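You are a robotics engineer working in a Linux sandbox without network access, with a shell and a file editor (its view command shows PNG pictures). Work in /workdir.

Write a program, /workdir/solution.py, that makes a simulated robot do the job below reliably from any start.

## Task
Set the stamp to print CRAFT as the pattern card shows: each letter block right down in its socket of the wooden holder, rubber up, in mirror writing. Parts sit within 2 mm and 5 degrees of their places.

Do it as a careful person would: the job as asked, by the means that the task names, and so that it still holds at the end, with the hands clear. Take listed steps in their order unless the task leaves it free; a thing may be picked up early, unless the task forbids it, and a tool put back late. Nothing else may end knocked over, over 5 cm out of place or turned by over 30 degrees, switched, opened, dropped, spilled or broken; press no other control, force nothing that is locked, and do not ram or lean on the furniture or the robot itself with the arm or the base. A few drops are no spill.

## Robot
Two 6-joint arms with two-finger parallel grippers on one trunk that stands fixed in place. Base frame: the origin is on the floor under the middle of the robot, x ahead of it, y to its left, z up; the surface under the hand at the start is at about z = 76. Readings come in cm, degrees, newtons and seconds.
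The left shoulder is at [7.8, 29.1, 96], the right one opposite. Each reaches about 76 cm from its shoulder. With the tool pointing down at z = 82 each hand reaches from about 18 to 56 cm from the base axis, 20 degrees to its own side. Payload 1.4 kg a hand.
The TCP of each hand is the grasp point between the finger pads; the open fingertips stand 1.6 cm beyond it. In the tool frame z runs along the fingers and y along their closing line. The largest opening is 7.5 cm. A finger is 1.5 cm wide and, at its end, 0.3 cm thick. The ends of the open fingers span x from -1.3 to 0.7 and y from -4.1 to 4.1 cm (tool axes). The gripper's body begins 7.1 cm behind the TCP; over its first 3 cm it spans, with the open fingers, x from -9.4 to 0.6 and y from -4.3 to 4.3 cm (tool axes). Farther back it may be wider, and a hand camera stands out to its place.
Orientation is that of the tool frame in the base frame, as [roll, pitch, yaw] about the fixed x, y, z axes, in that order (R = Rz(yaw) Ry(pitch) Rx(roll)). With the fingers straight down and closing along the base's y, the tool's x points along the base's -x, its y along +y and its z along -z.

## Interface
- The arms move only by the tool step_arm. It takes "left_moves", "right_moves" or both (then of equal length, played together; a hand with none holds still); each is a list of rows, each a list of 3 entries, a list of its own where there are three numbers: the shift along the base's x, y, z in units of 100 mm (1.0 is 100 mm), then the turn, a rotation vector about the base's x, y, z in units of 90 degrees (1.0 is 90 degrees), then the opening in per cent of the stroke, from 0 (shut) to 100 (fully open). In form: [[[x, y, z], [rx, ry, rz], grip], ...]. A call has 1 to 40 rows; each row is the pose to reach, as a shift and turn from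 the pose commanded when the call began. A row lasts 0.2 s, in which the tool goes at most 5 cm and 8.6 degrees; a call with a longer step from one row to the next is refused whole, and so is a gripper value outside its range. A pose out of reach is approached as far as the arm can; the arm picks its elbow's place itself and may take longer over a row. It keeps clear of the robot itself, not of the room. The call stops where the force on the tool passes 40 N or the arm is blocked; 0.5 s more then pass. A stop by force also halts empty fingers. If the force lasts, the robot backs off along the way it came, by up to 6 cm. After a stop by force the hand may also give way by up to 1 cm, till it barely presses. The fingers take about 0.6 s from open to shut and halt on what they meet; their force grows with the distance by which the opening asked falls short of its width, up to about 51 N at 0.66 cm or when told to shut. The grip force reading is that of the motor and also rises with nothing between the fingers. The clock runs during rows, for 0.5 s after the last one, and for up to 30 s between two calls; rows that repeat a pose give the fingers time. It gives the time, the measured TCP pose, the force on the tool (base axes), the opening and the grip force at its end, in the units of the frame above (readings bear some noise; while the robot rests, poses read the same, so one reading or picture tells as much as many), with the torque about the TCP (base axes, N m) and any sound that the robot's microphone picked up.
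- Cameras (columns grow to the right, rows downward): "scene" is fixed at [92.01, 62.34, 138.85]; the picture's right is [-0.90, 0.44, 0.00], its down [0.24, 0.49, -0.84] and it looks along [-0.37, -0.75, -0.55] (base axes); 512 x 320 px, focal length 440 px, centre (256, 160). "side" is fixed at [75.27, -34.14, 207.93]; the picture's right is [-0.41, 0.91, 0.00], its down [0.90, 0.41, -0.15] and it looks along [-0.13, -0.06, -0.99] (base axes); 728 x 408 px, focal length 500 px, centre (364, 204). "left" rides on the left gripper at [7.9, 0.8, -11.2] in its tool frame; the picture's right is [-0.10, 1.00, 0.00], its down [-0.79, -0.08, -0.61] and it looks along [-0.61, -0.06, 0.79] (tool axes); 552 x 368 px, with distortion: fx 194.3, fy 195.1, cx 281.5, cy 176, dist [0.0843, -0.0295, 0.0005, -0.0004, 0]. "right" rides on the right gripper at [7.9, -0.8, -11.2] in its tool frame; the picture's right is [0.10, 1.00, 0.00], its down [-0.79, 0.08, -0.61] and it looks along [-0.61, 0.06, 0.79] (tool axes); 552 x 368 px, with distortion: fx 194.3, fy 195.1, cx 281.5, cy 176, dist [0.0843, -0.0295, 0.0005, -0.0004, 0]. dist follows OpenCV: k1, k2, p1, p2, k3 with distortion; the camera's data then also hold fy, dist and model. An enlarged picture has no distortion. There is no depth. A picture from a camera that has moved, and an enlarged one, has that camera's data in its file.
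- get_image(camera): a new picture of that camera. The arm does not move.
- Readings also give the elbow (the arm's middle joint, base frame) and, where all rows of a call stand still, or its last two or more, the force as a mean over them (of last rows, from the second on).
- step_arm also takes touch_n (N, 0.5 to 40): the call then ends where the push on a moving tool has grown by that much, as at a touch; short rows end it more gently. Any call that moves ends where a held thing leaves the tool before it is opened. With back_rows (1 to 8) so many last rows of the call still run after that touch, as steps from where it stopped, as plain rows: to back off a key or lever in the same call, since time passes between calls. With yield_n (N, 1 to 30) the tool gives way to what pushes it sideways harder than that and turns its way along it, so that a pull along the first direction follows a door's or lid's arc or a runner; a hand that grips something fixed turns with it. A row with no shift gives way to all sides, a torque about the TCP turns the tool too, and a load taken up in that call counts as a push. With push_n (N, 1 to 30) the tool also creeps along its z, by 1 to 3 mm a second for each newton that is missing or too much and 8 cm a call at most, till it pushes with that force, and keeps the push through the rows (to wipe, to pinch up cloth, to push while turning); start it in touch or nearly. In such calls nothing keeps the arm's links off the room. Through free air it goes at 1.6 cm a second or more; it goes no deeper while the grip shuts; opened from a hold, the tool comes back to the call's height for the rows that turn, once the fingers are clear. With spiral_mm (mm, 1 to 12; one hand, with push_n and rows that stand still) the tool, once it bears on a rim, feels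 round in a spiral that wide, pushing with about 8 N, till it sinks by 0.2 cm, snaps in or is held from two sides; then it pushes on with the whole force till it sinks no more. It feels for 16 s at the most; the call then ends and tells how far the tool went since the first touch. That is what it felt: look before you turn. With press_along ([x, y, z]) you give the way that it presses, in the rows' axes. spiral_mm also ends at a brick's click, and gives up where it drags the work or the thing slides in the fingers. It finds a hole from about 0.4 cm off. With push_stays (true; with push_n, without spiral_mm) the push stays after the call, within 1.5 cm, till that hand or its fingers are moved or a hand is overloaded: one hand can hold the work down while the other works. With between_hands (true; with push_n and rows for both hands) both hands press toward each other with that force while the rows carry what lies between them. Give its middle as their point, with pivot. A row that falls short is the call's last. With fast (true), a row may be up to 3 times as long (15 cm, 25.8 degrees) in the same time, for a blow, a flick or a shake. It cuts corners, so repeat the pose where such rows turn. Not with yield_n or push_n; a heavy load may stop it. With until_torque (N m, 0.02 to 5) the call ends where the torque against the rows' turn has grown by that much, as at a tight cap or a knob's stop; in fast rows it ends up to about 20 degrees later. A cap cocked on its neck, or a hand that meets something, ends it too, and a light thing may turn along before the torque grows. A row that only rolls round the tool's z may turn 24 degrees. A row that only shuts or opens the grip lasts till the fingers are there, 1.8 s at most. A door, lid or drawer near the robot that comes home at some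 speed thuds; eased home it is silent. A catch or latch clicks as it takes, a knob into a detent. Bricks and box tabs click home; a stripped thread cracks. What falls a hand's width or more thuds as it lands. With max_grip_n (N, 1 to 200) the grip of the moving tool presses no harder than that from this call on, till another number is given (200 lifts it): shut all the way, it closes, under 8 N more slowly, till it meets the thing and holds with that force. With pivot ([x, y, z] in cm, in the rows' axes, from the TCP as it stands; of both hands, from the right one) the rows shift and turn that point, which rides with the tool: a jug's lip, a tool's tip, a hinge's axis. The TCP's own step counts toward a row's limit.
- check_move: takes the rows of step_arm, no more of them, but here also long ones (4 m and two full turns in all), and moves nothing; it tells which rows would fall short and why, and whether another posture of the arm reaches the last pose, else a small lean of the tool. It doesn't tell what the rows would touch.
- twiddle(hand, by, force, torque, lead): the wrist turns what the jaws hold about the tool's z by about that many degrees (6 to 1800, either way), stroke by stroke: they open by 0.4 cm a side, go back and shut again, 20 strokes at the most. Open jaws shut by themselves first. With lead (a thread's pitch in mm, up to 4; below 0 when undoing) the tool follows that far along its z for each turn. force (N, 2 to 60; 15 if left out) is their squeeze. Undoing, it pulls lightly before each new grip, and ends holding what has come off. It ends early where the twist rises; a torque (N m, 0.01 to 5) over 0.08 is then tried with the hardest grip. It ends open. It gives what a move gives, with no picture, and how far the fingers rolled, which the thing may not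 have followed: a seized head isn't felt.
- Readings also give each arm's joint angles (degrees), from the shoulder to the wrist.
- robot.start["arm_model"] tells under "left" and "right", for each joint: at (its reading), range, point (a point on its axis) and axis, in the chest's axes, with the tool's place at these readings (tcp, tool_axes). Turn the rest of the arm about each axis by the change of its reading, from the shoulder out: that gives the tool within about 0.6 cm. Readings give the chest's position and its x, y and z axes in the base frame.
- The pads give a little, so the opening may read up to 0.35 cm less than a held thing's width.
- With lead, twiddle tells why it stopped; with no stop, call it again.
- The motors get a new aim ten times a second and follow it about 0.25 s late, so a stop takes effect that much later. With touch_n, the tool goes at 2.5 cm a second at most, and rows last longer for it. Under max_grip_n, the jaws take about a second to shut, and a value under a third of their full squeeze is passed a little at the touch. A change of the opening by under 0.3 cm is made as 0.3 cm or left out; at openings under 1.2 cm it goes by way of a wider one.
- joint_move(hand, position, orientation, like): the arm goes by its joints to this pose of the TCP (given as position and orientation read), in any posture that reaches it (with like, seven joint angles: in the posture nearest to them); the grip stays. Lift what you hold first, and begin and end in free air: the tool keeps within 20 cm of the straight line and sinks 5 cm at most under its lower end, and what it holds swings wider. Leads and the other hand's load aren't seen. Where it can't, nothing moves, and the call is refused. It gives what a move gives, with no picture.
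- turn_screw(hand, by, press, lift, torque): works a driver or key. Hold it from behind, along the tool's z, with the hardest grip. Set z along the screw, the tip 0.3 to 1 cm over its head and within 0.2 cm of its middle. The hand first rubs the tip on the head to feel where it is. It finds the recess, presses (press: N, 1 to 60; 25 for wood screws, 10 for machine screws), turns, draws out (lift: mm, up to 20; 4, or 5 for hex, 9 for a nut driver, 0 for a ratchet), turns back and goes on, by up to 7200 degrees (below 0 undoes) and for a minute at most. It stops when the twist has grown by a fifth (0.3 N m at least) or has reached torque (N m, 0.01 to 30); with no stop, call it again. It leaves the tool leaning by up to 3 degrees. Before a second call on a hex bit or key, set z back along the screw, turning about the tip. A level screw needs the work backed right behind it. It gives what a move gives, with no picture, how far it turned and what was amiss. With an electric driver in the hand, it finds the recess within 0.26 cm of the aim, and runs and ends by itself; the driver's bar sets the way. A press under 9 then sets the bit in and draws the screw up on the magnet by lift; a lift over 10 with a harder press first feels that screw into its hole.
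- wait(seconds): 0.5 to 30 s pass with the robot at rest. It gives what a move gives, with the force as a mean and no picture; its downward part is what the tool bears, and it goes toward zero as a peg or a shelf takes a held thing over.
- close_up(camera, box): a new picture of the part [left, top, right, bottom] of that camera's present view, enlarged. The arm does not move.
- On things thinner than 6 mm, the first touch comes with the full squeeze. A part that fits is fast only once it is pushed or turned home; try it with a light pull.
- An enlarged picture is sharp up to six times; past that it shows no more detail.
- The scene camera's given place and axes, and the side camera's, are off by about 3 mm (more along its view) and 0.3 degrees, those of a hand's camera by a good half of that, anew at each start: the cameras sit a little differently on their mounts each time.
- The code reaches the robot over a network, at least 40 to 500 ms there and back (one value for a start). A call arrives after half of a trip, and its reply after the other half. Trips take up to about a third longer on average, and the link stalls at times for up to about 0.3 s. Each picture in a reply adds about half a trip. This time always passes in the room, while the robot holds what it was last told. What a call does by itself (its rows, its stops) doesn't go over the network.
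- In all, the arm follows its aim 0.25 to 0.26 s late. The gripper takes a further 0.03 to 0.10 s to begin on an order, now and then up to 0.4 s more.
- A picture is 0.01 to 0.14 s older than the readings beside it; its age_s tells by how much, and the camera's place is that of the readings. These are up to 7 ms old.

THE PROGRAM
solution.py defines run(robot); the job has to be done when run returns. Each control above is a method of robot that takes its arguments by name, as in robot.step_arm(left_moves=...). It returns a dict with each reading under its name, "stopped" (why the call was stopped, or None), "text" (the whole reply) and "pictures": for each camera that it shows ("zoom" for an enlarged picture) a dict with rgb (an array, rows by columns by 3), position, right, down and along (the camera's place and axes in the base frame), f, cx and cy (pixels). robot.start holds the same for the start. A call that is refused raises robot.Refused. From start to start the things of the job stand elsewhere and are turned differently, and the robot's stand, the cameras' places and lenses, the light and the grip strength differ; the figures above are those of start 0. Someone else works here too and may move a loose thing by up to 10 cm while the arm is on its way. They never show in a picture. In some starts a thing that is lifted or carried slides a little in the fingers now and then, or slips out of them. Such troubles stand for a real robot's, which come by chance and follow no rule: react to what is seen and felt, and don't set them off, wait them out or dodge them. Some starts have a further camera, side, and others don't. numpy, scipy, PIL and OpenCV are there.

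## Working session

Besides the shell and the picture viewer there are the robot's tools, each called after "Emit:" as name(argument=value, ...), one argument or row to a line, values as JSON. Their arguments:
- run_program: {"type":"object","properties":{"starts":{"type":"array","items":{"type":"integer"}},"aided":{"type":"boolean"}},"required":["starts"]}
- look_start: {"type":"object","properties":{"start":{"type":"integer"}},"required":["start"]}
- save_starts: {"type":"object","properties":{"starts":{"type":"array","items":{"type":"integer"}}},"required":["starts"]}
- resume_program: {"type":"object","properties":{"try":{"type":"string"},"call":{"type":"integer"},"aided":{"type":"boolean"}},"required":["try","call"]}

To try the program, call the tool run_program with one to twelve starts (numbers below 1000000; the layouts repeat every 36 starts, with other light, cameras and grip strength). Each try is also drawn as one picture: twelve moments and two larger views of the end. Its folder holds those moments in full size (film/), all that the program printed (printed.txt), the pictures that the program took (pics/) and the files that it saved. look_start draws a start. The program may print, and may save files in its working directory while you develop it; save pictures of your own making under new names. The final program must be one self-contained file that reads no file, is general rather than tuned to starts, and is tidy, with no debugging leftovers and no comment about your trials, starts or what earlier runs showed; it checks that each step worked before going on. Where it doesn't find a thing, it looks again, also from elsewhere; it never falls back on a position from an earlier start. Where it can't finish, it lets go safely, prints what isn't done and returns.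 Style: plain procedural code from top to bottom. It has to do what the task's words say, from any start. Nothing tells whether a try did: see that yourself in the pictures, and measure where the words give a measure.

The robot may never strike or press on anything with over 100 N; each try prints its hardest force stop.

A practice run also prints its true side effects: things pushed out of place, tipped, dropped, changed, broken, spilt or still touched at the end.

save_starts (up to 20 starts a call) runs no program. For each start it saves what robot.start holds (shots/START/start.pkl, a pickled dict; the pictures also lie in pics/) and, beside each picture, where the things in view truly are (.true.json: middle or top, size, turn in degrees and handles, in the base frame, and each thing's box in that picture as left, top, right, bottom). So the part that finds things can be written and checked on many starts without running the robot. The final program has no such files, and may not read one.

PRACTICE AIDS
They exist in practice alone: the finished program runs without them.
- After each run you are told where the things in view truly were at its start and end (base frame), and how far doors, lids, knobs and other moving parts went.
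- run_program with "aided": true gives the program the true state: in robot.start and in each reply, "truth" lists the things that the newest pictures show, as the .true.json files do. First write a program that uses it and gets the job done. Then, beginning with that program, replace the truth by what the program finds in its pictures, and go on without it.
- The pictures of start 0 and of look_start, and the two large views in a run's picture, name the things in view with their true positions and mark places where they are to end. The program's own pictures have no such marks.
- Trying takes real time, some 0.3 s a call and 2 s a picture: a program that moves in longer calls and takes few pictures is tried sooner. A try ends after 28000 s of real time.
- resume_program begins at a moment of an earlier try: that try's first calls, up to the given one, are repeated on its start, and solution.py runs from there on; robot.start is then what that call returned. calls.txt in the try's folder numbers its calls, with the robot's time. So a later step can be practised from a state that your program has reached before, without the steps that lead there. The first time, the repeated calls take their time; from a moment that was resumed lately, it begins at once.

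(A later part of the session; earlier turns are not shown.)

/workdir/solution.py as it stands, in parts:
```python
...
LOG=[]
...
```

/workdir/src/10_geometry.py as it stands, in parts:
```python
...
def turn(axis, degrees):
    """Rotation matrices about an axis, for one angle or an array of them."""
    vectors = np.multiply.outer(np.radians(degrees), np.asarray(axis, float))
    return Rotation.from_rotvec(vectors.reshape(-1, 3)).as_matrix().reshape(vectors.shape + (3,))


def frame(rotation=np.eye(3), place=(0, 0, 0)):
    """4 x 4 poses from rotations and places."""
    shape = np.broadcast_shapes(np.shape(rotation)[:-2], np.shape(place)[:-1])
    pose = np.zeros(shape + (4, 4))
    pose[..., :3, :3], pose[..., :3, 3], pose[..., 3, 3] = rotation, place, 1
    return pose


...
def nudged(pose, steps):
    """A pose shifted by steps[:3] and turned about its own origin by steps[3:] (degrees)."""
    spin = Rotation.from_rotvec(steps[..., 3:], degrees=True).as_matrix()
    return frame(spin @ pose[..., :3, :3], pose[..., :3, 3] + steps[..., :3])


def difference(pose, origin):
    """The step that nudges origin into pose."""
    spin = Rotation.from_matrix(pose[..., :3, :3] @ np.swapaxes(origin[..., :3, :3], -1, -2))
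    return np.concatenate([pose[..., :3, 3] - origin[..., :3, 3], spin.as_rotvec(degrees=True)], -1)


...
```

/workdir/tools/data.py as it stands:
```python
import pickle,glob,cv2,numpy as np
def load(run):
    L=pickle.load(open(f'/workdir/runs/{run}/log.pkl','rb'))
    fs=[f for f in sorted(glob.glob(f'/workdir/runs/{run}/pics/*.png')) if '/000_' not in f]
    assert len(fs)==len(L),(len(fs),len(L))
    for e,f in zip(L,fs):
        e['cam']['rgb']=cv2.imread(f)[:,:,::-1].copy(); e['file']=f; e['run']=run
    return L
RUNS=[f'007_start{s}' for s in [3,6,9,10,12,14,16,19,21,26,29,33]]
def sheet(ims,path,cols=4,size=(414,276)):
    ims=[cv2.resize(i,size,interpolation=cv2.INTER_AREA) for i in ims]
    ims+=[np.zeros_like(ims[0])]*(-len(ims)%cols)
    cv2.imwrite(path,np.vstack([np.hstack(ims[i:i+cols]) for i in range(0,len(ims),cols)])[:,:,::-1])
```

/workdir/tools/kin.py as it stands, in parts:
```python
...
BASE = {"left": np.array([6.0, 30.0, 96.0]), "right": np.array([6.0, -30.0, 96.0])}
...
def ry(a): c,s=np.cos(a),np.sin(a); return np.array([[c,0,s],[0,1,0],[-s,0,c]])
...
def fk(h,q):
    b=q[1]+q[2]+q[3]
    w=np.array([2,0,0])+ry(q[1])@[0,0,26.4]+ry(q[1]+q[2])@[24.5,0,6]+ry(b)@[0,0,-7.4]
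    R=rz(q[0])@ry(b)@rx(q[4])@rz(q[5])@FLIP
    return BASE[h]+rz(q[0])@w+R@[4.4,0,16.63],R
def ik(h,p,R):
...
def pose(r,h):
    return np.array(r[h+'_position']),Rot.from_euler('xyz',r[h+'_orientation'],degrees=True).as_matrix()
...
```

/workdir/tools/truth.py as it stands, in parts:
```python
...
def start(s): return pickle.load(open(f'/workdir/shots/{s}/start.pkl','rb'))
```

View /workdir/out/a.png

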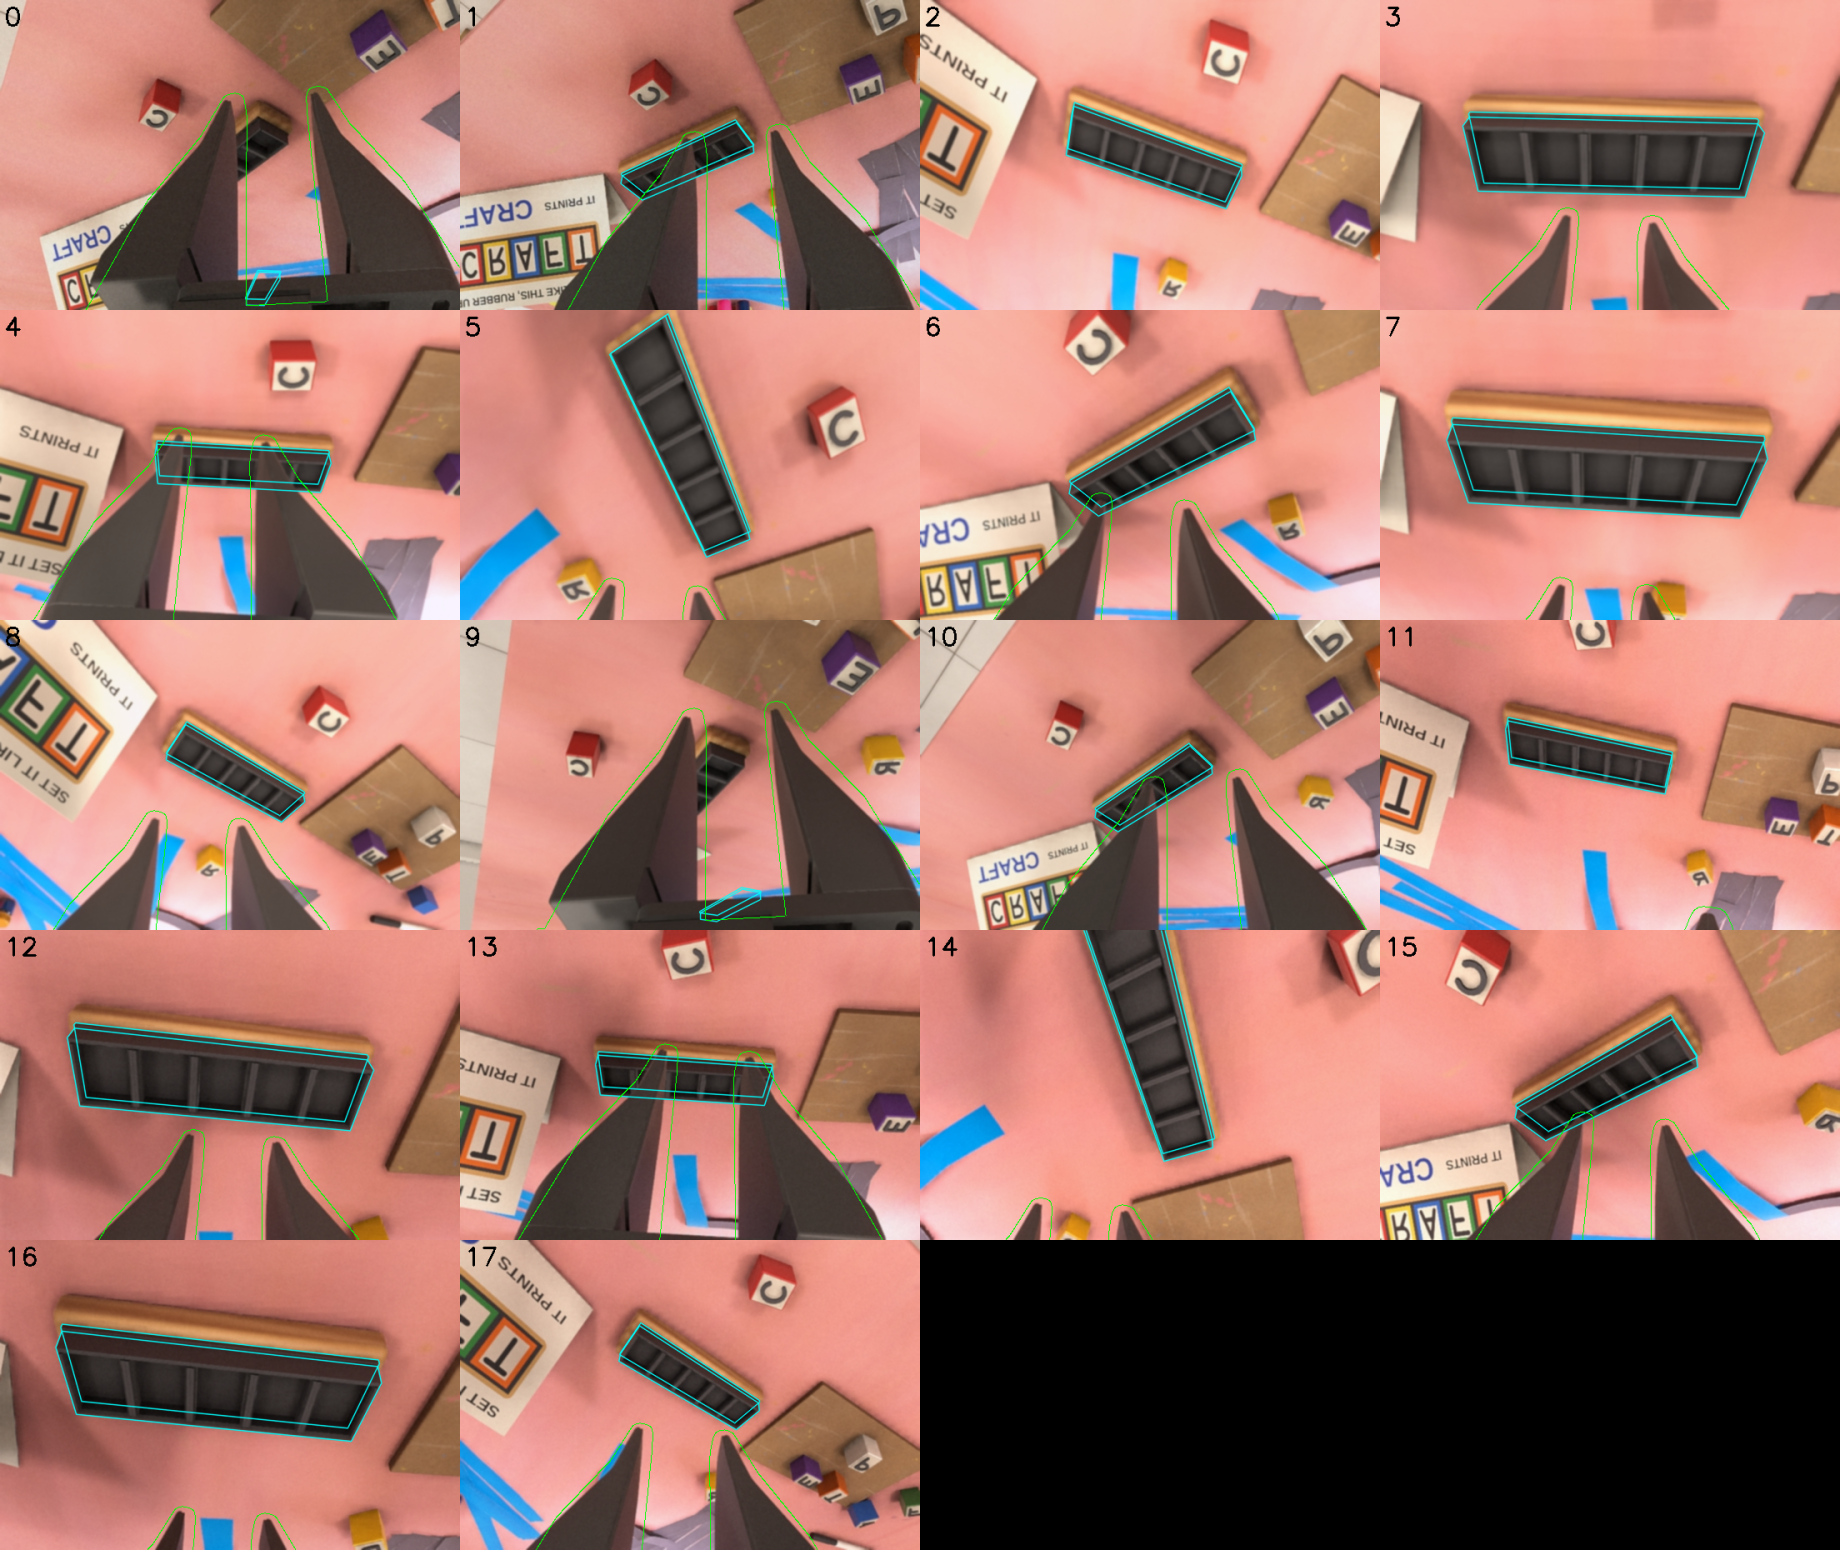

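```bash
cd /workdir && cat > tools/t_kin.py <<'E'
import sys; sys.path.insert(0,'/workdir/tools')
from t_block import *
import kin
from scipy.optimize import least_squares
np.set_printoptions(precision=2,suppress=True,linewidth=190)
O=[o for o in pickle.load(open('/workdir/out/holder_fits.pkl','rb')) if o['hand']=='right' and o['share']>.9]
def F(q): p,R=kin.fk('right',q); return frame(R,p)
def torque(q):
    # rough gravity torque per joint
    def V(q):
        b=q[1]+q[2]+q[3]
        el=kin.ry(q[1])@[0,0,26.4]; w=el+kin.ry(q[1]+q[2])@[24.5,0,6]; T=F(q); g=(T[:3,3]-kin.BASE['right']-T[:3,:3]@[3,0,11])
        return 9.81*(1.4*el[2]/2+1.0*(el[2]+w[2])/2+.6*w[2]+.9*g[2])/100
    return np.array([-(V(q+d*1e-4)-V(q))/1e-4 for d in np.eye(6)])
for o in O:
    p,R=o['tool'][:3,3],o['tool'][:3,:3]; o['q']=kin.ik('right',p,R); o['mount']=inv(o['tool'])@o['cam']; o['rel']=inv(o['cam'])@o['fit']; o['tau']=torque(o['q'])
for run in RUNS:
    S=[o for o in O if o['run']==run]
    if run in RUNS[:4]:
        for o in S: print(run[9:],np.degrees(o['q']).round(0),o['tau'],difference(o['fit'],o['true']),np.degrees(o['cmd']-o['q']))
W=np.array([.08,.08,.08,.7,.7,.3])
def res(x,S,mode,raw=False):
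    r=[]
    for o in S:
        q=o['q']+np.radians(x[:6])
        if mode>=1: q=q+np.radians(x[15:21])*o['tau']
        if mode>=2: q=q+np.radians(x[21:27])*np.sign(o['cmd']-o['q'])
        H=F(q)@o['mount']@nudged(np.eye(4),x[6:12])@o['rel']
        r.append(difference(H,nudged(o['true'],np.array([x[12],x[13],0,0,0,x[14]]))))
    if raw: return np.array(r)
    return np.concatenate([(np.array(r)/W).ravel(),x[:6]/3,x[6:9]/.15,x[9:12]/.2,x[12:15]/[.04,.04,.3],x[15:21]/1,x[21:27]/.5])
for mode in(0,1,2):
    A=[]
    for run in RUNS:
        S=[o for o in O if o['run']==run]
        s=least_squares(res,np.zeros(27),args=(S,mode)); R=res(s.x,S,mode,True); A.append(R)
        print(mode,run[9:].ljust(3),len(S),s.x[:6],s.x[6:9],s.x[15:21][1:4] if mode else '',s.x[21:] if mode>1 else '',np.sqrt((R**2).mean(0)))
    print(np.sqrt((np.vstack(A)**2).mean(0)))
E
python3 tools/t_kin.py
```

```text
3 [ 33.   6. -18.  -8.  -7. -22.] [-0.    5.61  4.75  0.3   0.02  0.  ] [ 0.48  0.54 -0.68 -1.09  0.72  2.76] [ 0.63 -0.59 -0.91  0.66 -0.55  0.06]
3 [ 18.  45. -20. -29.  -2. -28.] [-0.   10.68  4.83 -0.03 -0.04  0.  ] [ 0.04  0.12 -0.31  0.4   0.4   3.23] [ 0.47 -1.26  0.18  0.65 -0.49  0.75]
3 [ 26.  14.  13. -34.  -5. -34.] [-0.    6.84  4.85  0.04 -0.02 -0.  ] [ 0.16  0.84 -0.58  0.11  0.89  2.94] [ 0.43 -1.5   1.34 -0.84 -0.66 -1.03]
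3 [ 23.  46. -41. -11.  -1.  28.] [-0.   10.87  4.91  0.02  0.07 -0.01] [ 0.28  0.03 -0.55 -0.04  0.19  2.89] [-0.53  0.91 -0.31 -0.13  0.57  0.87]
3 [ 33.  30.  -8. -23. -19. -81.] [-0.    9.03  4.91  0.01  0.05 -0.  ] [ 0.02  0.3  -0.55  0.36  1.38  2.96] [ 0.33 -1.18  0.36 -0.34 -0.43 -0.68]
3 [ 23.  28.   6. -54. -13. -30.] [-0.    8.85  4.96  0.3   0.05 -0.  ] [ 0.3  -0.21 -0.3  -0.78  0.44  2.67] [-0.34 -1.31  0.69 -0.65  0.55  0.68]
3 [ 13.   5.   6. -25.   1.   7.] [-0.    5.9   5.11  0.17  0.   -0.  ] [ 0.17  0.73 -0.69  0.48  1.26  3.18] [-0.47 -0.99  0.29  0.28  0.66  0.73]
6 [ 33.   6. -18.  -9.  -7. -22.] [-0.    5.62  4.75  0.31  0.01  0.  ] [-0.65 -1.61 -1.3  -1.89  1.55 -0.31] [ 0.38 -0.61 -0.77  0.86 -0.8   0.15]
6 [ 15.  63. -53. -14.  -1. -13.] [-0.   12.25  4.9  -0.04 -0.02  0.  ] [-0.39 -0.47  0.11 -1.17  1.93 -0.27] [-0.12 -1.17  0.16  0.08 -0.38 -0.56]
6 [ 20.  23.   1. -33.  -2. -18.] [-0.    8.19  4.91  0.05 -0.02  0.  ] [-0.43 -0.47 -0.78 -1.05  2.41  0.18] [ 0.41 -1.04  0.55 -0.58 -0.92 -0.74]
6 [ 19.  54. -55. -12.  -1.  42.] [-0.   11.64  4.95  0.17  0.09 -0.02] [-0.53 -0.76 -0.1  -1.87  2.21 -0.35] [-0.42  2.   -2.68  1.7   0.69  0.59]
6 [ 27.  38. -20. -24. -17. -64.] [-0.   10.1   5.03  0.09  0.04 -0.  ] [-0.36 -0.6  -0.34 -1.25  2.22  0.09] [ 0.42 -1.38  0.73 -0.67 -0.94 -0.38]
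6 [ 17.  38. -10. -51.  -7. -15.] [-0.   10.18  5.13  0.33  0.03 -0.  ] [-0.25 -0.51 -0.48 -1.15  1.86 -0.5 ] [-0.37 -1.18  0.97 -1.28  0.56  0.41]
6 [  8.  18.  -8. -22.   5.  22.] [-0.    7.63  5.08  0.15 -0.   -0.  ] [-0.85 -0.47 -1.15 -0.88  3.07 -0.41] [-0.34 -0.85 -0.93  0.89  0.48  0.34]
9 [ 33.   6. -19.  -8.  -7. -22.] [-0.    5.62  4.73  0.3   0.01  0.  ] [ 0.22 -1.46 -1.27 -0.91  1.27 -2.17] [ 0.32 -0.74 -0.35  0.29 -0.9  -0.02]
9 [ 26.  63. -56. -14.  -1.  -2.] [-0.   12.29  4.93  0.02  0.   -0.  ] [ 0.31 -0.4  -0.2  -0.9   1.07 -2.21] [-0.24  0.54  0.04 -1.3   0.72  0.43]
9 [ 33.  29.  -7. -31.  -1.  -8.] [-0.    8.98  4.94  0.05 -0.01  0.  ] [ 0.34 -0.86 -0.65 -1.16  1.02 -2.06] [ 0.27 -1.42  0.56 -0.65 -0.72 -0.52]
9 [ 29.  51. -49. -18.  -1.  54.] [-0.   11.51  5.09  0.24  0.1  -0.03] [-0.08 -0.3  -0.54 -1.7   1.19 -2.36] [-0.25  1.23 -1.21  0.85 -0.17  0.76]
9 [ 37.  44. -30. -24. -15. -51.] [-0.   10.85  5.09  0.14  0.04 -0.  ] [ 0.33 -0.95 -0.23 -0.54  0.34 -1.88] [ 0.31 -1.91  1.16 -1.   -0.81 -0.42]
9 [ 26.  41. -15. -50.  -2.  -2.] [-0.   10.63  5.17  0.34  0.01 -0.  ] [ 0.39 -0.33 -0.33 -0.27  1.15 -2.3 ] [-0.27 -1.78  1.06 -1.12  0.87  0.55]
9 [ 21.  20. -12. -20.   7.  31.] [-0.    7.9   5.07  0.15  0.   -0.  ] [-0.07 -0.65 -1.02 -1.45  2.11 -2.54] [-0.25 -1.13  0.64  0.6   0.77  0.45]
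10 [ 33.   6. -18.  -9.  -7. -22.] [-0.    5.64  4.75  0.3   0.01  0.  ] [ 2.49  2.83  1.38  1.47 -4.23  5.52] [ 0.65 -0.75 -0.83  0.79 -0.93  0.13]
10 [ 23.  41. -13. -31.   0.  -3.] [-0.   10.15  4.75 -0.05 -0.01  0.  ] [ 0.9   1.02  0.08  2.29 -4.83  5.39] [-0.3  -1.51  0.47 -0.52 -0.63  0.61]
10 [ 30.  10.  19. -37.  -1. -10.] [-0.    6.25  4.84  0.06 -0.01  0.  ] [ 0.98  2.82  1.15  2.77 -4.52  5.76] [ 0.48 -1.16  0.68 -0.53 -0.61 -0.64]
10 [ 27.  42. -35.  -9.  -0.  53.] [-0.   10.45  4.87 -0.06  0.1  -0.  ] [ 1.39  2.23 -0.6   1.91 -2.34  5.46] [-0.25  1.17 -0.55  0.29  0.44  0.45]
10 [ 36.  22.   3. -36. -16. -54.] [-0.    8.14  4.98  0.13  0.04 -0.  ] [ 0.74  2.15  0.65  2.45 -3.03  5.6 ] [ 0.46 -1.49  0.69 -0.51 -0.8  -0.93]
10 [ 23.  22.  14. -60.  -2.  -3.] [-0.    8.    4.94  0.35  0.01 -0.  ] [ 1.08  0.89  0.82  1.17 -5.93  5.32] [-0.3  -0.68  0.78 -1.13  0.6   0.57]
10 [ 16.   1.  11. -23.   8.  33.] [-0.    5.27  5.07  0.12 -0.    0.  ] [ 1.86  2.27  1.39  1.02 -5.76  5.05] [-0.41 -1.28 -0.58  0.43  0.57  0.59]
0 3   7 [ 0.11 -0.06 -0.27  0.6  -0.73 -3.24] [-0.06  0.06 -0.37]   [0.11 0.09 0.16 0.35 0.58 0.18]
0 6   7 [-0.03  0.46 -0.32 -1.36  0.82 -0.18] [-0.01  0.06 -0.59]   [0.08 0.16 0.26 0.31 0.76 0.19]
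0 9   7 [ 0.24  0.45 -0.75 -0.53  0.89  1.42] [ 0.06 -0.17 -0.81]   [0.07 0.08 0.21 0.32 0.55 0.17]
0 10  7 [-1.16  0.59 -1.32  4.45 -0.71 -4.7 ] [0.06 0.01 0.41]   [0.2  0.18 0.31 0.76 0.9  0.2 ]
0 12  7 [-0.08  0.32 -0.63  0.52  0.18 -0.46] [ 0.04 -0.11 -0.42]   [0.09 0.08 0.14 0.24 0.48 0.18]
0 14  6 [ 0.39 -0.38 -0.51  1.56 -1.27  2.34] [ 0.05 -0.14 -0.04]   [0.08 0.14 0.31 0.85 1.15 0.4 ]
0 16  6 [ 0.06  0.34 -0.25 -0.5  -0.26 -1.85] [-0.12  0.1  -0.29]   [0.28 0.15 0.36 0.6  2.06 0.34]
0 19  7 [ 0.16 -0.74  0.02  0.82 -0.96 -0.15] [ 0.04 -0.25  0.01]   [0.06 0.14 0.36 0.56 0.68 0.18]
0 21  7 [-0.61  0.08 -0.68  1.78  0.83  0.19] [ 0.06 -0.04 -0.17]   [0.17 0.07 0.19 0.59 1.   0.29]
0 26  7 [-0.04 -0.04 -0.19  1.04  0.16  0.8 ] [-0.17 -0.15  0.24]   [0.08 0.16 0.24 0.55 0.76 0.24]
0 29  7 [ 0.67 -0.56  1.3  -3.32  0.1  -1.43] [-0.15 -0.09 -0.93]   [0.13 0.22 0.34 0.54 0.79 0.22]
0 33  7 [-0.59 -0.12  0.66 -1.28  1.84 -2.01] [ 0.09  0.02 -0.27]   [0.05 0.09 0.14 0.69 0.58 0.21]
[0.13 0.14 0.26 0.56 0.93 0.24]
1 3   7 [ 0.13 -2.06 -1.    0.15 -0.74 -3.29] [-0.04 -0.   -0.14] [0.12 0.32 0.89]  [0.1  0.1  0.11 0.37 0.37 0.18]
1 6   7 [-0.01 -4.59  2.45 -2.41  0.81 -0.46] [-0.01 -0.01 -0.02] [ 0.28 -0.06  0.2 ]  [0.06 0.1  0.06 0.5  0.7  0.21]
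1 9   7 [ 0.34 -3.55  0.96 -1.32  0.85  1.57] [ 0.02 -0.23 -0.32] [0.21 0.06 0.18]  [0.05 0.05 0.09 0.49 0.38 0.19]
1 10  7 [-1.37  4.36 -2.33  4.91 -0.61 -4.75] [ 0.15 -0.02  0.04] [-0.27 -0.08  0.63]  [0.08 0.18 0.2  0.44 0.85 0.22]
1 12  7 [-0.09 -1.65 -0.87  0.14  0.22 -0.61] [ 0.04 -0.15 -0.18] [0.11 0.22 0.35]  [0.08 0.08 0.08 0.32 0.46 0.18]
1 14  6 [ 0.31  2.15  2.23  1.85 -1.42  2.35] [ 0.13 -0.09 -0.29] [-0.19 -0.74 -0.17]  [0.07 0.13 0.25 0.75 1.11 0.4 ]
1 16  6 [ 0.04 -1.38 -1.91 -0.63 -0.2  -1.97] [-0.13  0.03 -0.05] [0.11 0.44 0.29]  [0.25 0.14 0.37 0.68 1.97 0.35]
1 19  7 [ 0.11  1.49 -0.89  1.22 -0.9  -0.16] [ 0.04 -0.21 -0.23] [-0.14 -0.   -0.31]  [0.04 0.14 0.34 0.48 0.6  0.18]
1 21  7 [-0.71  1.62  3.36  1.81  0.77  0.29] [ 0.11 -0.05 -0.26] [-0.17 -0.9   0.55]  [0.14 0.08 0.11 0.6  1.01 0.29]
1 26  7 [-0.09  1.99 -1.4   1.29  0.2   0.81] [-0.07 -0.08  0.04] [-0.13  0.09  0.15]  [0.06 0.13 0.22 0.38 0.69 0.24]
1 29  7 [ 0.81 -6.62  0.81 -4.24  0.02 -1.81] [-0.14 -0.15 -0.27] [0.4  0.59 0.11]  [0.1  0.17 0.06 0.54 0.79 0.25]
1 33  7 [-0.46 -1.43  1.46 -1.39  1.75 -2.06] [ 0.04  0.04 -0.14] [ 0.1  -0.07 -0.22]  [0.04 0.08 0.1  0.61 0.65 0.21]
[0.1  0.12 0.19 0.52 0.88 0.25]
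2 3   7 [ 0.1  -1.63  0.73  0.76 -0.81 -3.25] [-0.01 -0.12 -0.14] [ 0.12 -0.23  1.2 ] [-0.2  -0.02  0.21 -0.02 -0.16 -0.07] [0.08 0.07 0.06 0.35 0.49 0.2 ]
2 6   7 [-0.01 -4.49  2.59 -2.32  0.75 -0.44] [-0.01  0.01 -0.01] [ 0.28 -0.11  0.31] [-0.06 -0.01  0.04  0.02 -0.15  0.05] [0.06 0.09 0.05 0.51 0.72 0.16]
2 9   7 [ 0.34 -3.63  2.57 -0.94  0.66  1.48] [ 0.11 -0.24 -0.25] [ 0.24 -0.36  0.64] [-0.01 -0.11  0.05 -0.06 -0.14  0.16] [0.03 0.04 0.04 0.49 0.37 0.11]
2 10  7 [-1.75  4.46 -4.75  5.41 -0.45 -4.17] [ 0.19 -0.1  -0.07] [-0.23  0.19  0.55] [-0.38 -0.33  0.14  0.02 -0.1  -0.11] [0.05 0.1  0.02 0.49 0.52 0.18]
2 12  7 [ 0.11 -2.05  1.02  0.09  0.   -0.68] [-0.   -0.11 -0.15] [ 0.15 -0.14  0.43] [-0.13 -0.09  0.11  0.12 -0.16  0.05] [0.07 0.06 0.04 0.4  0.46 0.15]
2 14  6 [-0.24  0.77 -2.62  2.17 -1.05  2.64] [ 0.26 -0.1  -0.2 ] [-0.04  0.17 -0.16] [-0.23 -0.53  0.12 -0.01 -0.08 -0.03] [0.08 0.1  0.08 0.65 0.93 0.38]
2 16  6 [ 0.26 -0.66 -5.69 -1.65 -0.46 -2.09] [-0.23  0.13 -0.05] [-0.05  1.35  1.99] [-0.12 -0.29  0.74  0.8  -0.19 -0.01] [0.2  0.16 0.25 0.71 1.77 0.33]
2 19  7 [-0.19  0.07 -2.2   1.47 -0.8   0.08] [ 0.13 -0.18 -0.22] [-0.    0.19 -0.47] [-0.22 -0.68  0.13  0.13 -0.17 -0.01] [0.08 0.11 0.05 0.43 0.37 0.06]
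2 21  7 [-0.89  1.68 -0.58  2.46  0.71  0.34] [ 0.17 -0.17 -0.24] [-0.14 -0.26  0.34] [-0.16 -0.14  0.05 -0.27 -0.03  0.09] [0.07 0.06 0.11 0.63 0.92 0.13]
2 26  7 [-0.25  2.53 -2.29  1.65  0.25  1.13] [ 0.   -0.06 -0.07] [-0.13  0.09  0.5 ] [-0.27 -0.21  0.27  0.15 -0.05 -0.07] [0.03 0.03 0.11 0.48 0.52 0.08]
2 29  7 [ 1.12 -6.38  1.36 -4.12 -0.38 -2.04] [-0.12 -0.06 -0.18] [0.37 0.51 0.22] [ 0.08  0.1   0.2   0.19 -0.21  0.21] [0.1  0.13 0.05 0.42 0.75 0.28]
2 33  7 [-0.43 -1.58  0.28 -1.03  1.58 -2.14] [ 0.09  0.05 -0.06] [ 0.13  0.11 -0.1 ] [-0.03 -0.13  0.12  0.03 -0.14  0.21] [0.04 0.05 0.06 0.55 0.6  0.12]
[0.08 0.09 0.09 0.52 0.77 0.2 ]
```

```bash
cd /workdir && cat > src/15_kinematics.py <<'E'
# ---------------------------------------------------------------- arm kinematics

def forward(hand, joints):
    """The tool's pose for joint angles in degrees."""
    swing, shoulder, elbow, pitch, side, roll = np.moveaxis(joints, -1, 0)
    lean = turn(Y, shoulder + elbow + pitch)
    wrist = 2 * X + turn(Y, shoulder) @ UPPER_ARM + turn(Y, shoulder + elbow) @ FOREARM + lean @ WRIST
    rotation = turn(Z, swing) @ lean @ turn(X, side) @ turn(Z, roll) @ DOWN
    return frame(rotation, BASES[hand] + (turn(Z, swing) @ wrist[..., None])[..., 0] + rotation @ TOOL)


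def inverse(hand, pose):
    """The joint angles for a pose of the tool; beyond reach, those of the stretched arm."""
    wrist = pose[..., :3, 3] - pose[..., :3, :3] @ TOOL - BASES[hand]
    swing = np.arctan2(wrist[..., 1], wrist[..., 0])
    rest = turn(Z, -np.degrees(swing)) @ pose[..., :3, :3] @ DOWN
    lean = np.arctan2(rest[..., 0, 2], rest[..., 2, 2])
    out = np.hypot(wrist[..., 0], wrist[..., 1]) - 2 - WRIST[2] * np.sin(lean)
    up = wrist[..., 2] - WRIST[2] * np.cos(lean)
    upper, fore = norm(UPPER_ARM), norm(FOREARM)
    bend = np.arccos(np.clip((out ** 2 + up ** 2 - upper ** 2 - fore ** 2) / (2 * upper * fore), -1, 1))
    shoulder = np.arctan2(out, up) - np.arctan2(fore * np.sin(bend), upper + fore * np.cos(bend))
    elbow = bend - np.arctan2(FOREARM[0], FOREARM[2])
    return np.degrees(np.stack([swing, shoulder, elbow, lean - shoulder - elbow,
                                np.arcsin(np.clip(-rest[..., 1, 2], -1, 1)),
                                np.arctan2(rest[..., 1, 0], rest[..., 1, 1])], -1))


def leeway(joints):
    """Degrees left to the nearest joint limit."""
    return np.minimum(joints - JOINT_LOW, JOINT_HIGH - joints).min(-1)


def pointing(place, heading, lean=0.0):
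    """A tool pose with the fingers down, leaning out toward a heading, the camera behind them."""
    return frame(turn(Z, heading) @ turn(Y, -np.asarray(lean)) @ DOWN, place)


E
cat >> src/00_head.py <<'E'
BASES = {"left": np.array([6.0, 30.0, 96.0]), "right": np.array([6.0, -30.0, 96.0])}
UPPER_ARM, FOREARM, WRIST, TOOL = np.array([[0, 0, 26.4], [24.5, 0, 6], [0, 0, -7.4], [4.4, 0, 16.63]])
DOWN = np.diag([-1.0, 1.0, -1.0])
JOINT_LOW = np.array([-148, -88, -70, -178, -88, -118])
JOINT_HIGH = np.array([148, 118, 85, -2, 88, 118])

E
python3 - <<'E'
import sys; sys.path.insert(0,'/workdir/tools')
import kin
for f in ['00_head','10_geometry','15_kinematics']: exec(open(f'/workdir/src/{f}.py').read())
q=np.array([[20,30,-10,-30,10,40.],[-10,50,-40,-20,-30,-100]])
T=forward('right',q); print(T[1],kin.fk('right',np.radians(q[1])),inverse('right',T))
import pickle
s=pickle.load(open('/workdir/shots/0/start.pkl','rb')); print(s['arm_model']['right'])
E
```

```text
[[ 4.00717133e-01  9.14150511e-01  6.12749775e-02  5.67208751e+01]
 [ 7.95368162e-01 -3.13893044e-01 -5.18517738e-01 -4.35762193e+01]
 [-4.54769466e-01  2.56515107e-01 -8.52868532e-01  9.11522924e+01]
 [ 0.00000000e+00  0.00000000e+00  0.00000000e+00  1.00000000e+00]] (array([ 56.72087511, -43.57621927,  91.15229235]), array([[ 0.40071713,  0.91415051,  0.06127498],
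       [ 0.79536816, -0.31389304, -0.51851774],
       [-0.45476947,  0.25651511, -0.85286853]])) [[  20.   30.  -10.  -30.   10.   40.]
 [ -10.   50.  -40.  -20.  -30. -100.]]
{'at': [40.1, 8.38, 0.0, 90.25, 81.24, 89.36, 39.51], 'range': [[-148.0, 173.0], [-88.0, 118.0], [0.0, 0.0], [2.0, 175.0], [-88.0, 88.0], [2.0, 178.0], [-118.0, 118.0]], 'point': [[6.0, -30.0, -4.09], [7.53, -28.71, 0.0], [7.53, -28.71, 0.0], [10.47, -26.23, 26.12], [29.69, -10.05, 28.37], [32.73, -7.5, 20.98], [29.69, -10.01, 17.44]], 'axis': [[0.0, 0.0, 1.0], [-0.6441, 0.765, 0.0], [0.0, 0.0, 0.0], [-0.6441, 0.765, 0.0], [-0.6441, 0.765, 0.0], [-0.765, -0.6441, -0.0022], [-0.0055, 0.0099, -0.9999]], 'slides': [False, False, False, False, False, False, False], 'tcp': [25.21, -9.92, 4.37], 'tool_axes': [[-0.9999, -0.0103, 0.0054], [-0.0102, 0.9999, 0.01], [-0.0055, 0.0099, -0.9999]]}
```

```bash
cd /workdir && mkdir -p dev && cat > tools/build.py <<'E'
import sys,glob
parts=sorted(glob.glob('/workdir/src/*.py'))
if len(sys.argv)>1 and sys.argv[1].isdigit(): parts=[p for p in parts if int(p.split('/')[-1][:2])<=int(sys.argv[1])]; sys.argv.pop(1)
open('/workdir/solution.py','w').write(''.join(open(p).read() for p in parts+sys.argv[1:]).rstrip()+'\n')
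E
cat > dev/sysid.py <<'E'
import pickle
def run(robot):
    np.set_printoptions(precision=2,suppress=True,linewidth=170)
    rd=lambda r,h: inverse(h,frame(Rotation.from_euler('xyz',r[h+'_orientation'],degrees=True).as_matrix(),r[h+'_position']))
    cmd={h:rd(robot.start,h) for h in BASES}; LOG=[]
    def play(h,qs,g=0,tag=''):
        for i in range(0,len(qs),40):
            part=np.array(qs[i:i+40]); d=difference(forward(h,part),forward(h,cmd[h]))
            r=robot.step_arm(**{h+'_moves':[[list(x[:3]/10),list(x[3:]/90),g] for x in d]}); cmd[h]=part[-1]
            if r['stopped']: print(r['stopped'])
        LOG.append((tag,cmd[h].copy(),rd(r,h),r['time'],r[h+'_ft_force'])); return rd(r,h)
    def go(h,q,g=0,hold=3,tag=''):
        n=int(abs(q-cmd[h]).max()/3.5)+1
        return play(h,list(np.linspace(cmd[h],q,n+1)[1:])+[q]*hold,g,tag)
    # side view of the right fingers from the left camera
    go('right',inverse('right',pointing([40,-2,86],0)),0)
    go('left',inverse('left',pointing([36,19,92],-80,30)),100)
    robot.close_up(camera='left',box=[170,60,390,207]); robot.get_image(camera='left')
    go('left',inverse('left',pointing([24,40,100],15,5)),100)
    h='right'; q0=inverse(h,pointing([43,-10,86],0,5)); go(h,q0)
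    D=np.array([.5,1.5,1.2,.6,.6,.6])
    for s in (1,-1):
        for k in range(10):
            c=q0+s*.15*k; b=c-s*(2*D+.8)*[1,1,1,1,1,0]
            play(h,[(b+cmd[h])/2,b,b,b,(b+c)/2,c,c,c],0,'all%d'%s)
    go(h,q0)
    W=np.array([0,0,0,1,1,0])
    for s in (1,-1):
        for k in range(10):
            c=q0+s*.1*k*W; b=c-s*2.2*W
            play(h,[b,b,b,c,c,c],0,'wrist%d'%s)
    rng=np.random.default_rng(0)
    for name,amps,n in(('d1',np.linspace(1.6,.4,8),2),('d2',np.linspace(2.2,.4,14),1),('d3',np.linspace(1.3,.5,10),2)):
        for k in range(8):
            c=q0+rng.uniform(-.7,.7,6)*W
            play(h,[c+W*a*(-1)**i for i,a in enumerate(amps) for _ in range(n)]+[c],0,name)
    for name,amps,n in(('e1',np.linspace(2.2,.6,10),2),('e2',np.linspace(2.4,.6,18),1)):
        for k in range(8):
            c=q0+rng.uniform(-1,1,6)
            play(h,[(cmd[h]+c)/2]+[c+D*a*(-1)**i*[1,.8,-.8,1,1,1] for i,a in enumerate(amps) for _ in range(n)]+[c],0,name)
    for k in range(30): play(h,[q0+.1*k*np.ones(6)]*2,0,'ramp')
    for k in range(30): play(h,[q0+(3-.2*k)*np.ones(6)]*2,0,'ramp')
    for k in range(4):
        for z in (92,86):
            P=[pointing([43,-10,zz],0,5) for zz in np.linspace(178-z,z,6+6*(k//2))]
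            play(h,[inverse(h,p) for p in P][0 if k==0 and z==92 else 1:]+[inverse(h,P[-1])]*3,0,'line') if not(k==0 and z==92) else go(h,inverse(h,P[-1]))
    pickle.dump(LOG,open('log.pkl','wb'))
E
python3 tools/build.py 15 dev/sysid.py
```

```text
(no output)
```

Emit:
run_program(
  starts=[0,10,29],
  aided=true,
)

```text
start 0: the program ran to its end; ended at 366 s after 155 calls; force stops 0; side effects: none; picture: runs/008_start0/film.png
truly, at the start (base frame, cm): stamp holder middle [44.1, -3.9, 77.5], turned -89.0 degrees; red letter block middle [32.1, -1.8, 77.5], turned 83.0 degrees; yellow letter block middle [53.2, 0.6, 77.5], turned -49.0 degrees; blue letter block middle [48.7, 23.3, 78.3], turned 163.0 degrees; green letter block middle [34.6, 11.9, 77.5], turned -167.0 degrees; orange letter block middle [46.5, 18.6, 78.3], turned -96.0 degrees; white letter block middle [40.5, 16.0, 78.3], turned -82.0 degrees; letter board middle [43.5, 16.1, 76.4], turned -88.0 degrees; purple letter block middle [46.5, 13.7, 78.3], turned 2.0 degrees; stamp pattern card middle [43.1, -26.0, 81.5], turned -83.0 degrees; pen cap middle [56.6, 30.6, 76.6], turned -169.0 degrees; felt pen middle [55.6, 35.9, 76.6], turned -169.0 degrees
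truly, at the end (base frame, cm): stamp holder middle [44.1, -3.9, 77.5], turned -89.0 degrees; red letter block middle [32.1, -1.8, 77.5], turned 83.0 degrees; yellow letter block middle [53.2, 0.6, 77.5], turned -49.0 degrees; blue letter block middle [48.7, 23.3, 78.3], turned 163.0 degrees; green letter block middle [34.6, 11.9, 77.5], turned -167.0 degrees; orange letter block middle [46.5, 18.6, 78.3], turned -96.0 degrees; stamp pattern card middle [43.1, -26.0, 81.5], turned -83.0 degrees; purple letter block middle [46.5, 13.7, 78.3], turned 2.0 degrees; folded paper strip middle [67.5, -2.7, 76.4], its own corners [[57.0, -5.8, 76.0], [72.1, -3.3, 76.2], [75.2, 0.2, 76.3], [56.7, -3.1, 76.1]], 94% lying open; white letter block middle [40.5, 16.0, 78.3], turned -82.0 degrees; letter board middle [43.5, 16.1, 76.4], turned -88.0 degrees; paper strip middle [72.4, -18.9, 76.1], its own corners [[81.3, -6.8, 76.1], [61.8, -29.4, 76.1], [63.7, -31.1, 76.1], [83.1, -8.5, 76.1]], 100% lying open; folded paper strip middle [73.9, 4.5, 76.5], its own corners [[73.3, 12.8, 76.3], [71.9, -3.5, 76.2], [74.9, 0.2, 76.3], [76.6, 15.2, 76.1]], 94% lying open; glue cap middle [68.3, -36.5, 83.4], turned -88.0 degrees; glue stick middle [68.3, -36.5, 80.3], turned -88.0 degrees; paper strip middle [78.0, -16.7, 76.1], its own corners [[86.9, -4.7, 76.2], [67.2, -27.0, 76.2], [69.2, -28.6, 76.1], [88.8, -6.5, 76.0]], 100% lying open
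truly, parts that move: peg's sprung half turns from 0 (shut) to 14 (open) degrees: -0 at the start, -0 to -0 on the way, -0 at the end

start 10: the program ran to its end; ended at 370 s after 155 calls; force stops 0; side effects: none; picture: runs/008_start10/film.png
truly, at the start (base frame, cm): stamp holder middle [43.8, -14.2, 77.5], turned -70.0 degrees; red letter block middle [33.4, -14.2, 77.5], turned -112.0 degrees; yellow letter block middle [50.3, 0.6, 77.9], turned -98.0 degrees; blue letter block middle [29.8, 11.2, 77.5], turned 108.0 degrees; green letter block middle [39.3, 22.8, 77.5], turned -126.0 degrees; orange letter block middle [44.7, 10.2, 78.3], turned -93.0 degrees; white letter block middle [38.8, 7.2, 78.3], turned -79.0 degrees; letter board middle [41.8, 7.5, 76.4], turned -85.0 degrees; purple letter block middle [44.9, 5.3, 78.3], turned 5.0 degrees; pen cap middle [54.1, 22.8, 76.6], turned -166.0 degrees; felt pen middle [52.7, 28.0, 76.6], turned -166.0 degrees; stamp pattern card middle [49.1, -37.7, 81.5], turned -118.0 degrees; peg's sprung half middle [63.4, 26.5, 77.1], turned to -0.0 degrees (shut 0.0, open 14.0); clothes peg middle [63.1, 27.1, 76.4], turned -65.0 degrees; paper strip middle [68.9, 13.6, 76.1], its own corners [[82.3, 19.7, 76.1], [54.7, 10.0, 76.1], [55.6, 7.5, 76.0], [83.2, 17.2, 76.1]], 100% lying open; paper strip middle [69.1, 11.8, 76.1], its own corners [[83.2, 16.2, 76.1], [54.3, 9.7, 76.1], [55.1, 7.1, 76.3], [84.0, 13.6, 76.0]], 100% lying open
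truly, at the end (base frame, cm): stamp holder middle [41.2, -23.9, 77.5], turned -71.0 degrees; red letter block middle [33.4, -14.2, 77.5], turned -112.0 degrees; yellow letter block middle [50.3, 0.6, 77.9], turned -98.0 degrees; blue letter block middle [29.8, 11.2, 77.5], turned 108.0 degrees; green letter block middle [39.3, 22.8, 77.5], turned -126.0 degrees; orange letter block middle [44.7, 10.2, 78.3], turned -93.0 degrees; purple letter block middle [44.9, 5.3, 78.3], turned 5.0 degrees; white letter block middle [38.8, 7.2, 78.3], turned -79.0 degrees; letter board middle [41.8, 7.5, 76.4], turned -85.0 degrees; folded paper strip middle [66.9, -9.9, 76.4], its own corners [[56.6, -13.6, 76.0], [71.5, -10.1, 76.2], [74.4, -6.5, 76.3], [56.2, -10.9, 76.1]], 94% lying open; stamp pattern card middle [49.1, -37.7, 81.5], turned -118.0 degrees; folded paper strip middle [72.8, -2.3, 76.5], its own corners [[71.8, 6.0, 76.3], [71.4, -10.4, 76.2], [74.1, -6.5, 76.3], [74.9, 8.6, 76.1]], 94% lying open; paper strip middle [70.0, 4.5, 76.1], its own corners [[85.0, 4.7, 76.2], [55.4, 6.9, 76.2], [55.1, 4.2, 76.1], [84.7, 2.1, 76.1]], 100% lying open; paper strip middle [70.3, 5.5, 76.1], its own corners [[84.9, 7.9, 76.3], [55.4, 5.3, 76.1], [55.6, 2.8, 76.1], [85.1, 5.7, 76.2]], 100% lying open; paper strip middle [72.8, -25.8, 76.1], its own corners [[80.9, -13.2, 76.1], [62.8, -36.8, 76.1], [64.8, -38.5, 76.1], [82.8, -14.7, 76.1]], 100% lying open; paper strip middle [70.0, 8.2, 76.0], its own corners [[84.8, 10.8, 76.1], [55.1, 8.2, 76.1], [55.3, 5.6, 76.1], [84.9, 8.2, 76.1]], 100% lying open
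truly, parts that move: peg's sprung half turns from 0 (shut) to 14 (open) degrees: -0 at the start, -0 to -0 on the way, -0 at the end

start 29: the program ran to its end; ended at 381 s after 155 calls; force stops 0; side effects: none; picture: runs/008_start29/film.png
truly, at the start (base frame, cm): stamp holder middle [47.5, -18.6, 77.5], turned -103.0 degrees; red letter block middle [32.8, 1.4, 77.5], turned 163.0 degrees; yellow letter block middle [50.0, -5.9, 78.3], turned -139.0 degrees; blue letter block middle [52.4, 17.3, 77.5], turned 96.0 degrees; green letter block middle [38.9, 15.1, 77.9], turned 17.0 degrees; orange letter block middle [47.7, 5.6, 78.3], turned -100.0 degrees; white letter block middle [41.5, 3.5, 78.3], turned -86.0 degrees; purple letter block middle [47.2, 0.7, 78.3], turned -2.0 degrees; letter board middle [44.5, 3.4, 76.4], turned -92.0 degrees; stamp pattern card middle [44.9, -40.7, 81.5], turned -115.0 degrees; felt pen middle [58.1, 22.2, 76.6], turned -174.0 degrees; folded paper strip middle [67.0, -17.3, 76.4], its own corners [[56.2, -19.6, 76.0], [71.5, -18.2, 76.2], [74.8, -15.0, 76.3], [56.2, -16.8, 76.1]], 94% lying open
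truly, at the end (base frame, cm): stamp holder middle [47.5, -18.6, 77.5], turned -103.0 degrees; red letter block middle [32.8, 1.4, 77.5], turned 163.0 degrees; yellow letter block middle [50.0, -5.9, 78.3], turned -139.0 degrees; blue letter block middle [52.4, 17.3, 77.5], turned 96.0 degrees; green letter block middle [38.9, 15.1, 77.9], turned 17.0 degrees; orange letter block middle [47.7, 5.6, 78.3], turned -100.0 degrees; purple letter block middle [47.2, 0.7, 78.3], turned -2.0 degrees; white letter block middle [41.5, 3.5, 78.3], turned -86.0 degrees; letter board middle [44.5, 3.4, 76.4], turned -92.0 degrees; folded paper strip middle [67.0, -17.3, 76.4], its own corners [[56.2, -19.6, 76.0], [71.5, -18.2, 76.2], [74.8, -15.0, 76.3], [56.2, -16.8, 76.1]], 94% lying open; paper strip middle [72.0, -3.4, 76.1], its own corners [[86.8, -5.3, 76.2], [57.8, 0.9, 76.2], [57.2, -1.8, 76.1], [86.2, -7.8, 76.1]], 100% lying open; paper strip middle [72.4, -2.6, 76.1], its own corners [[87.2, -2.1, 76.3], [57.6, -0.6, 76.1], [57.5, -3.2, 76.1], [87.1, -4.3, 76.2]], 100% lying open; stamp pattern card middle [44.9, -40.7, 81.5], turned -115.0 degrees; pen cap middle [58.7, 16.8, 76.6], turned -174.0 degrees; folded paper strip middle [73.8, -10.6, 76.5], its own corners [[73.9, -2.3, 76.3], [71.3, -18.4, 76.2], [74.5, -14.9, 76.3], [77.4, -0.1, 76.1]], 94% lying open; paper strip middle [72.5, 0.2, 76.0], its own corners [[87.4, 0.7, 76.1], [57.7, 2.2, 76.1], [57.6, -0.4, 76.1], [87.2, -1.8, 76.1]], 100% lying open
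```

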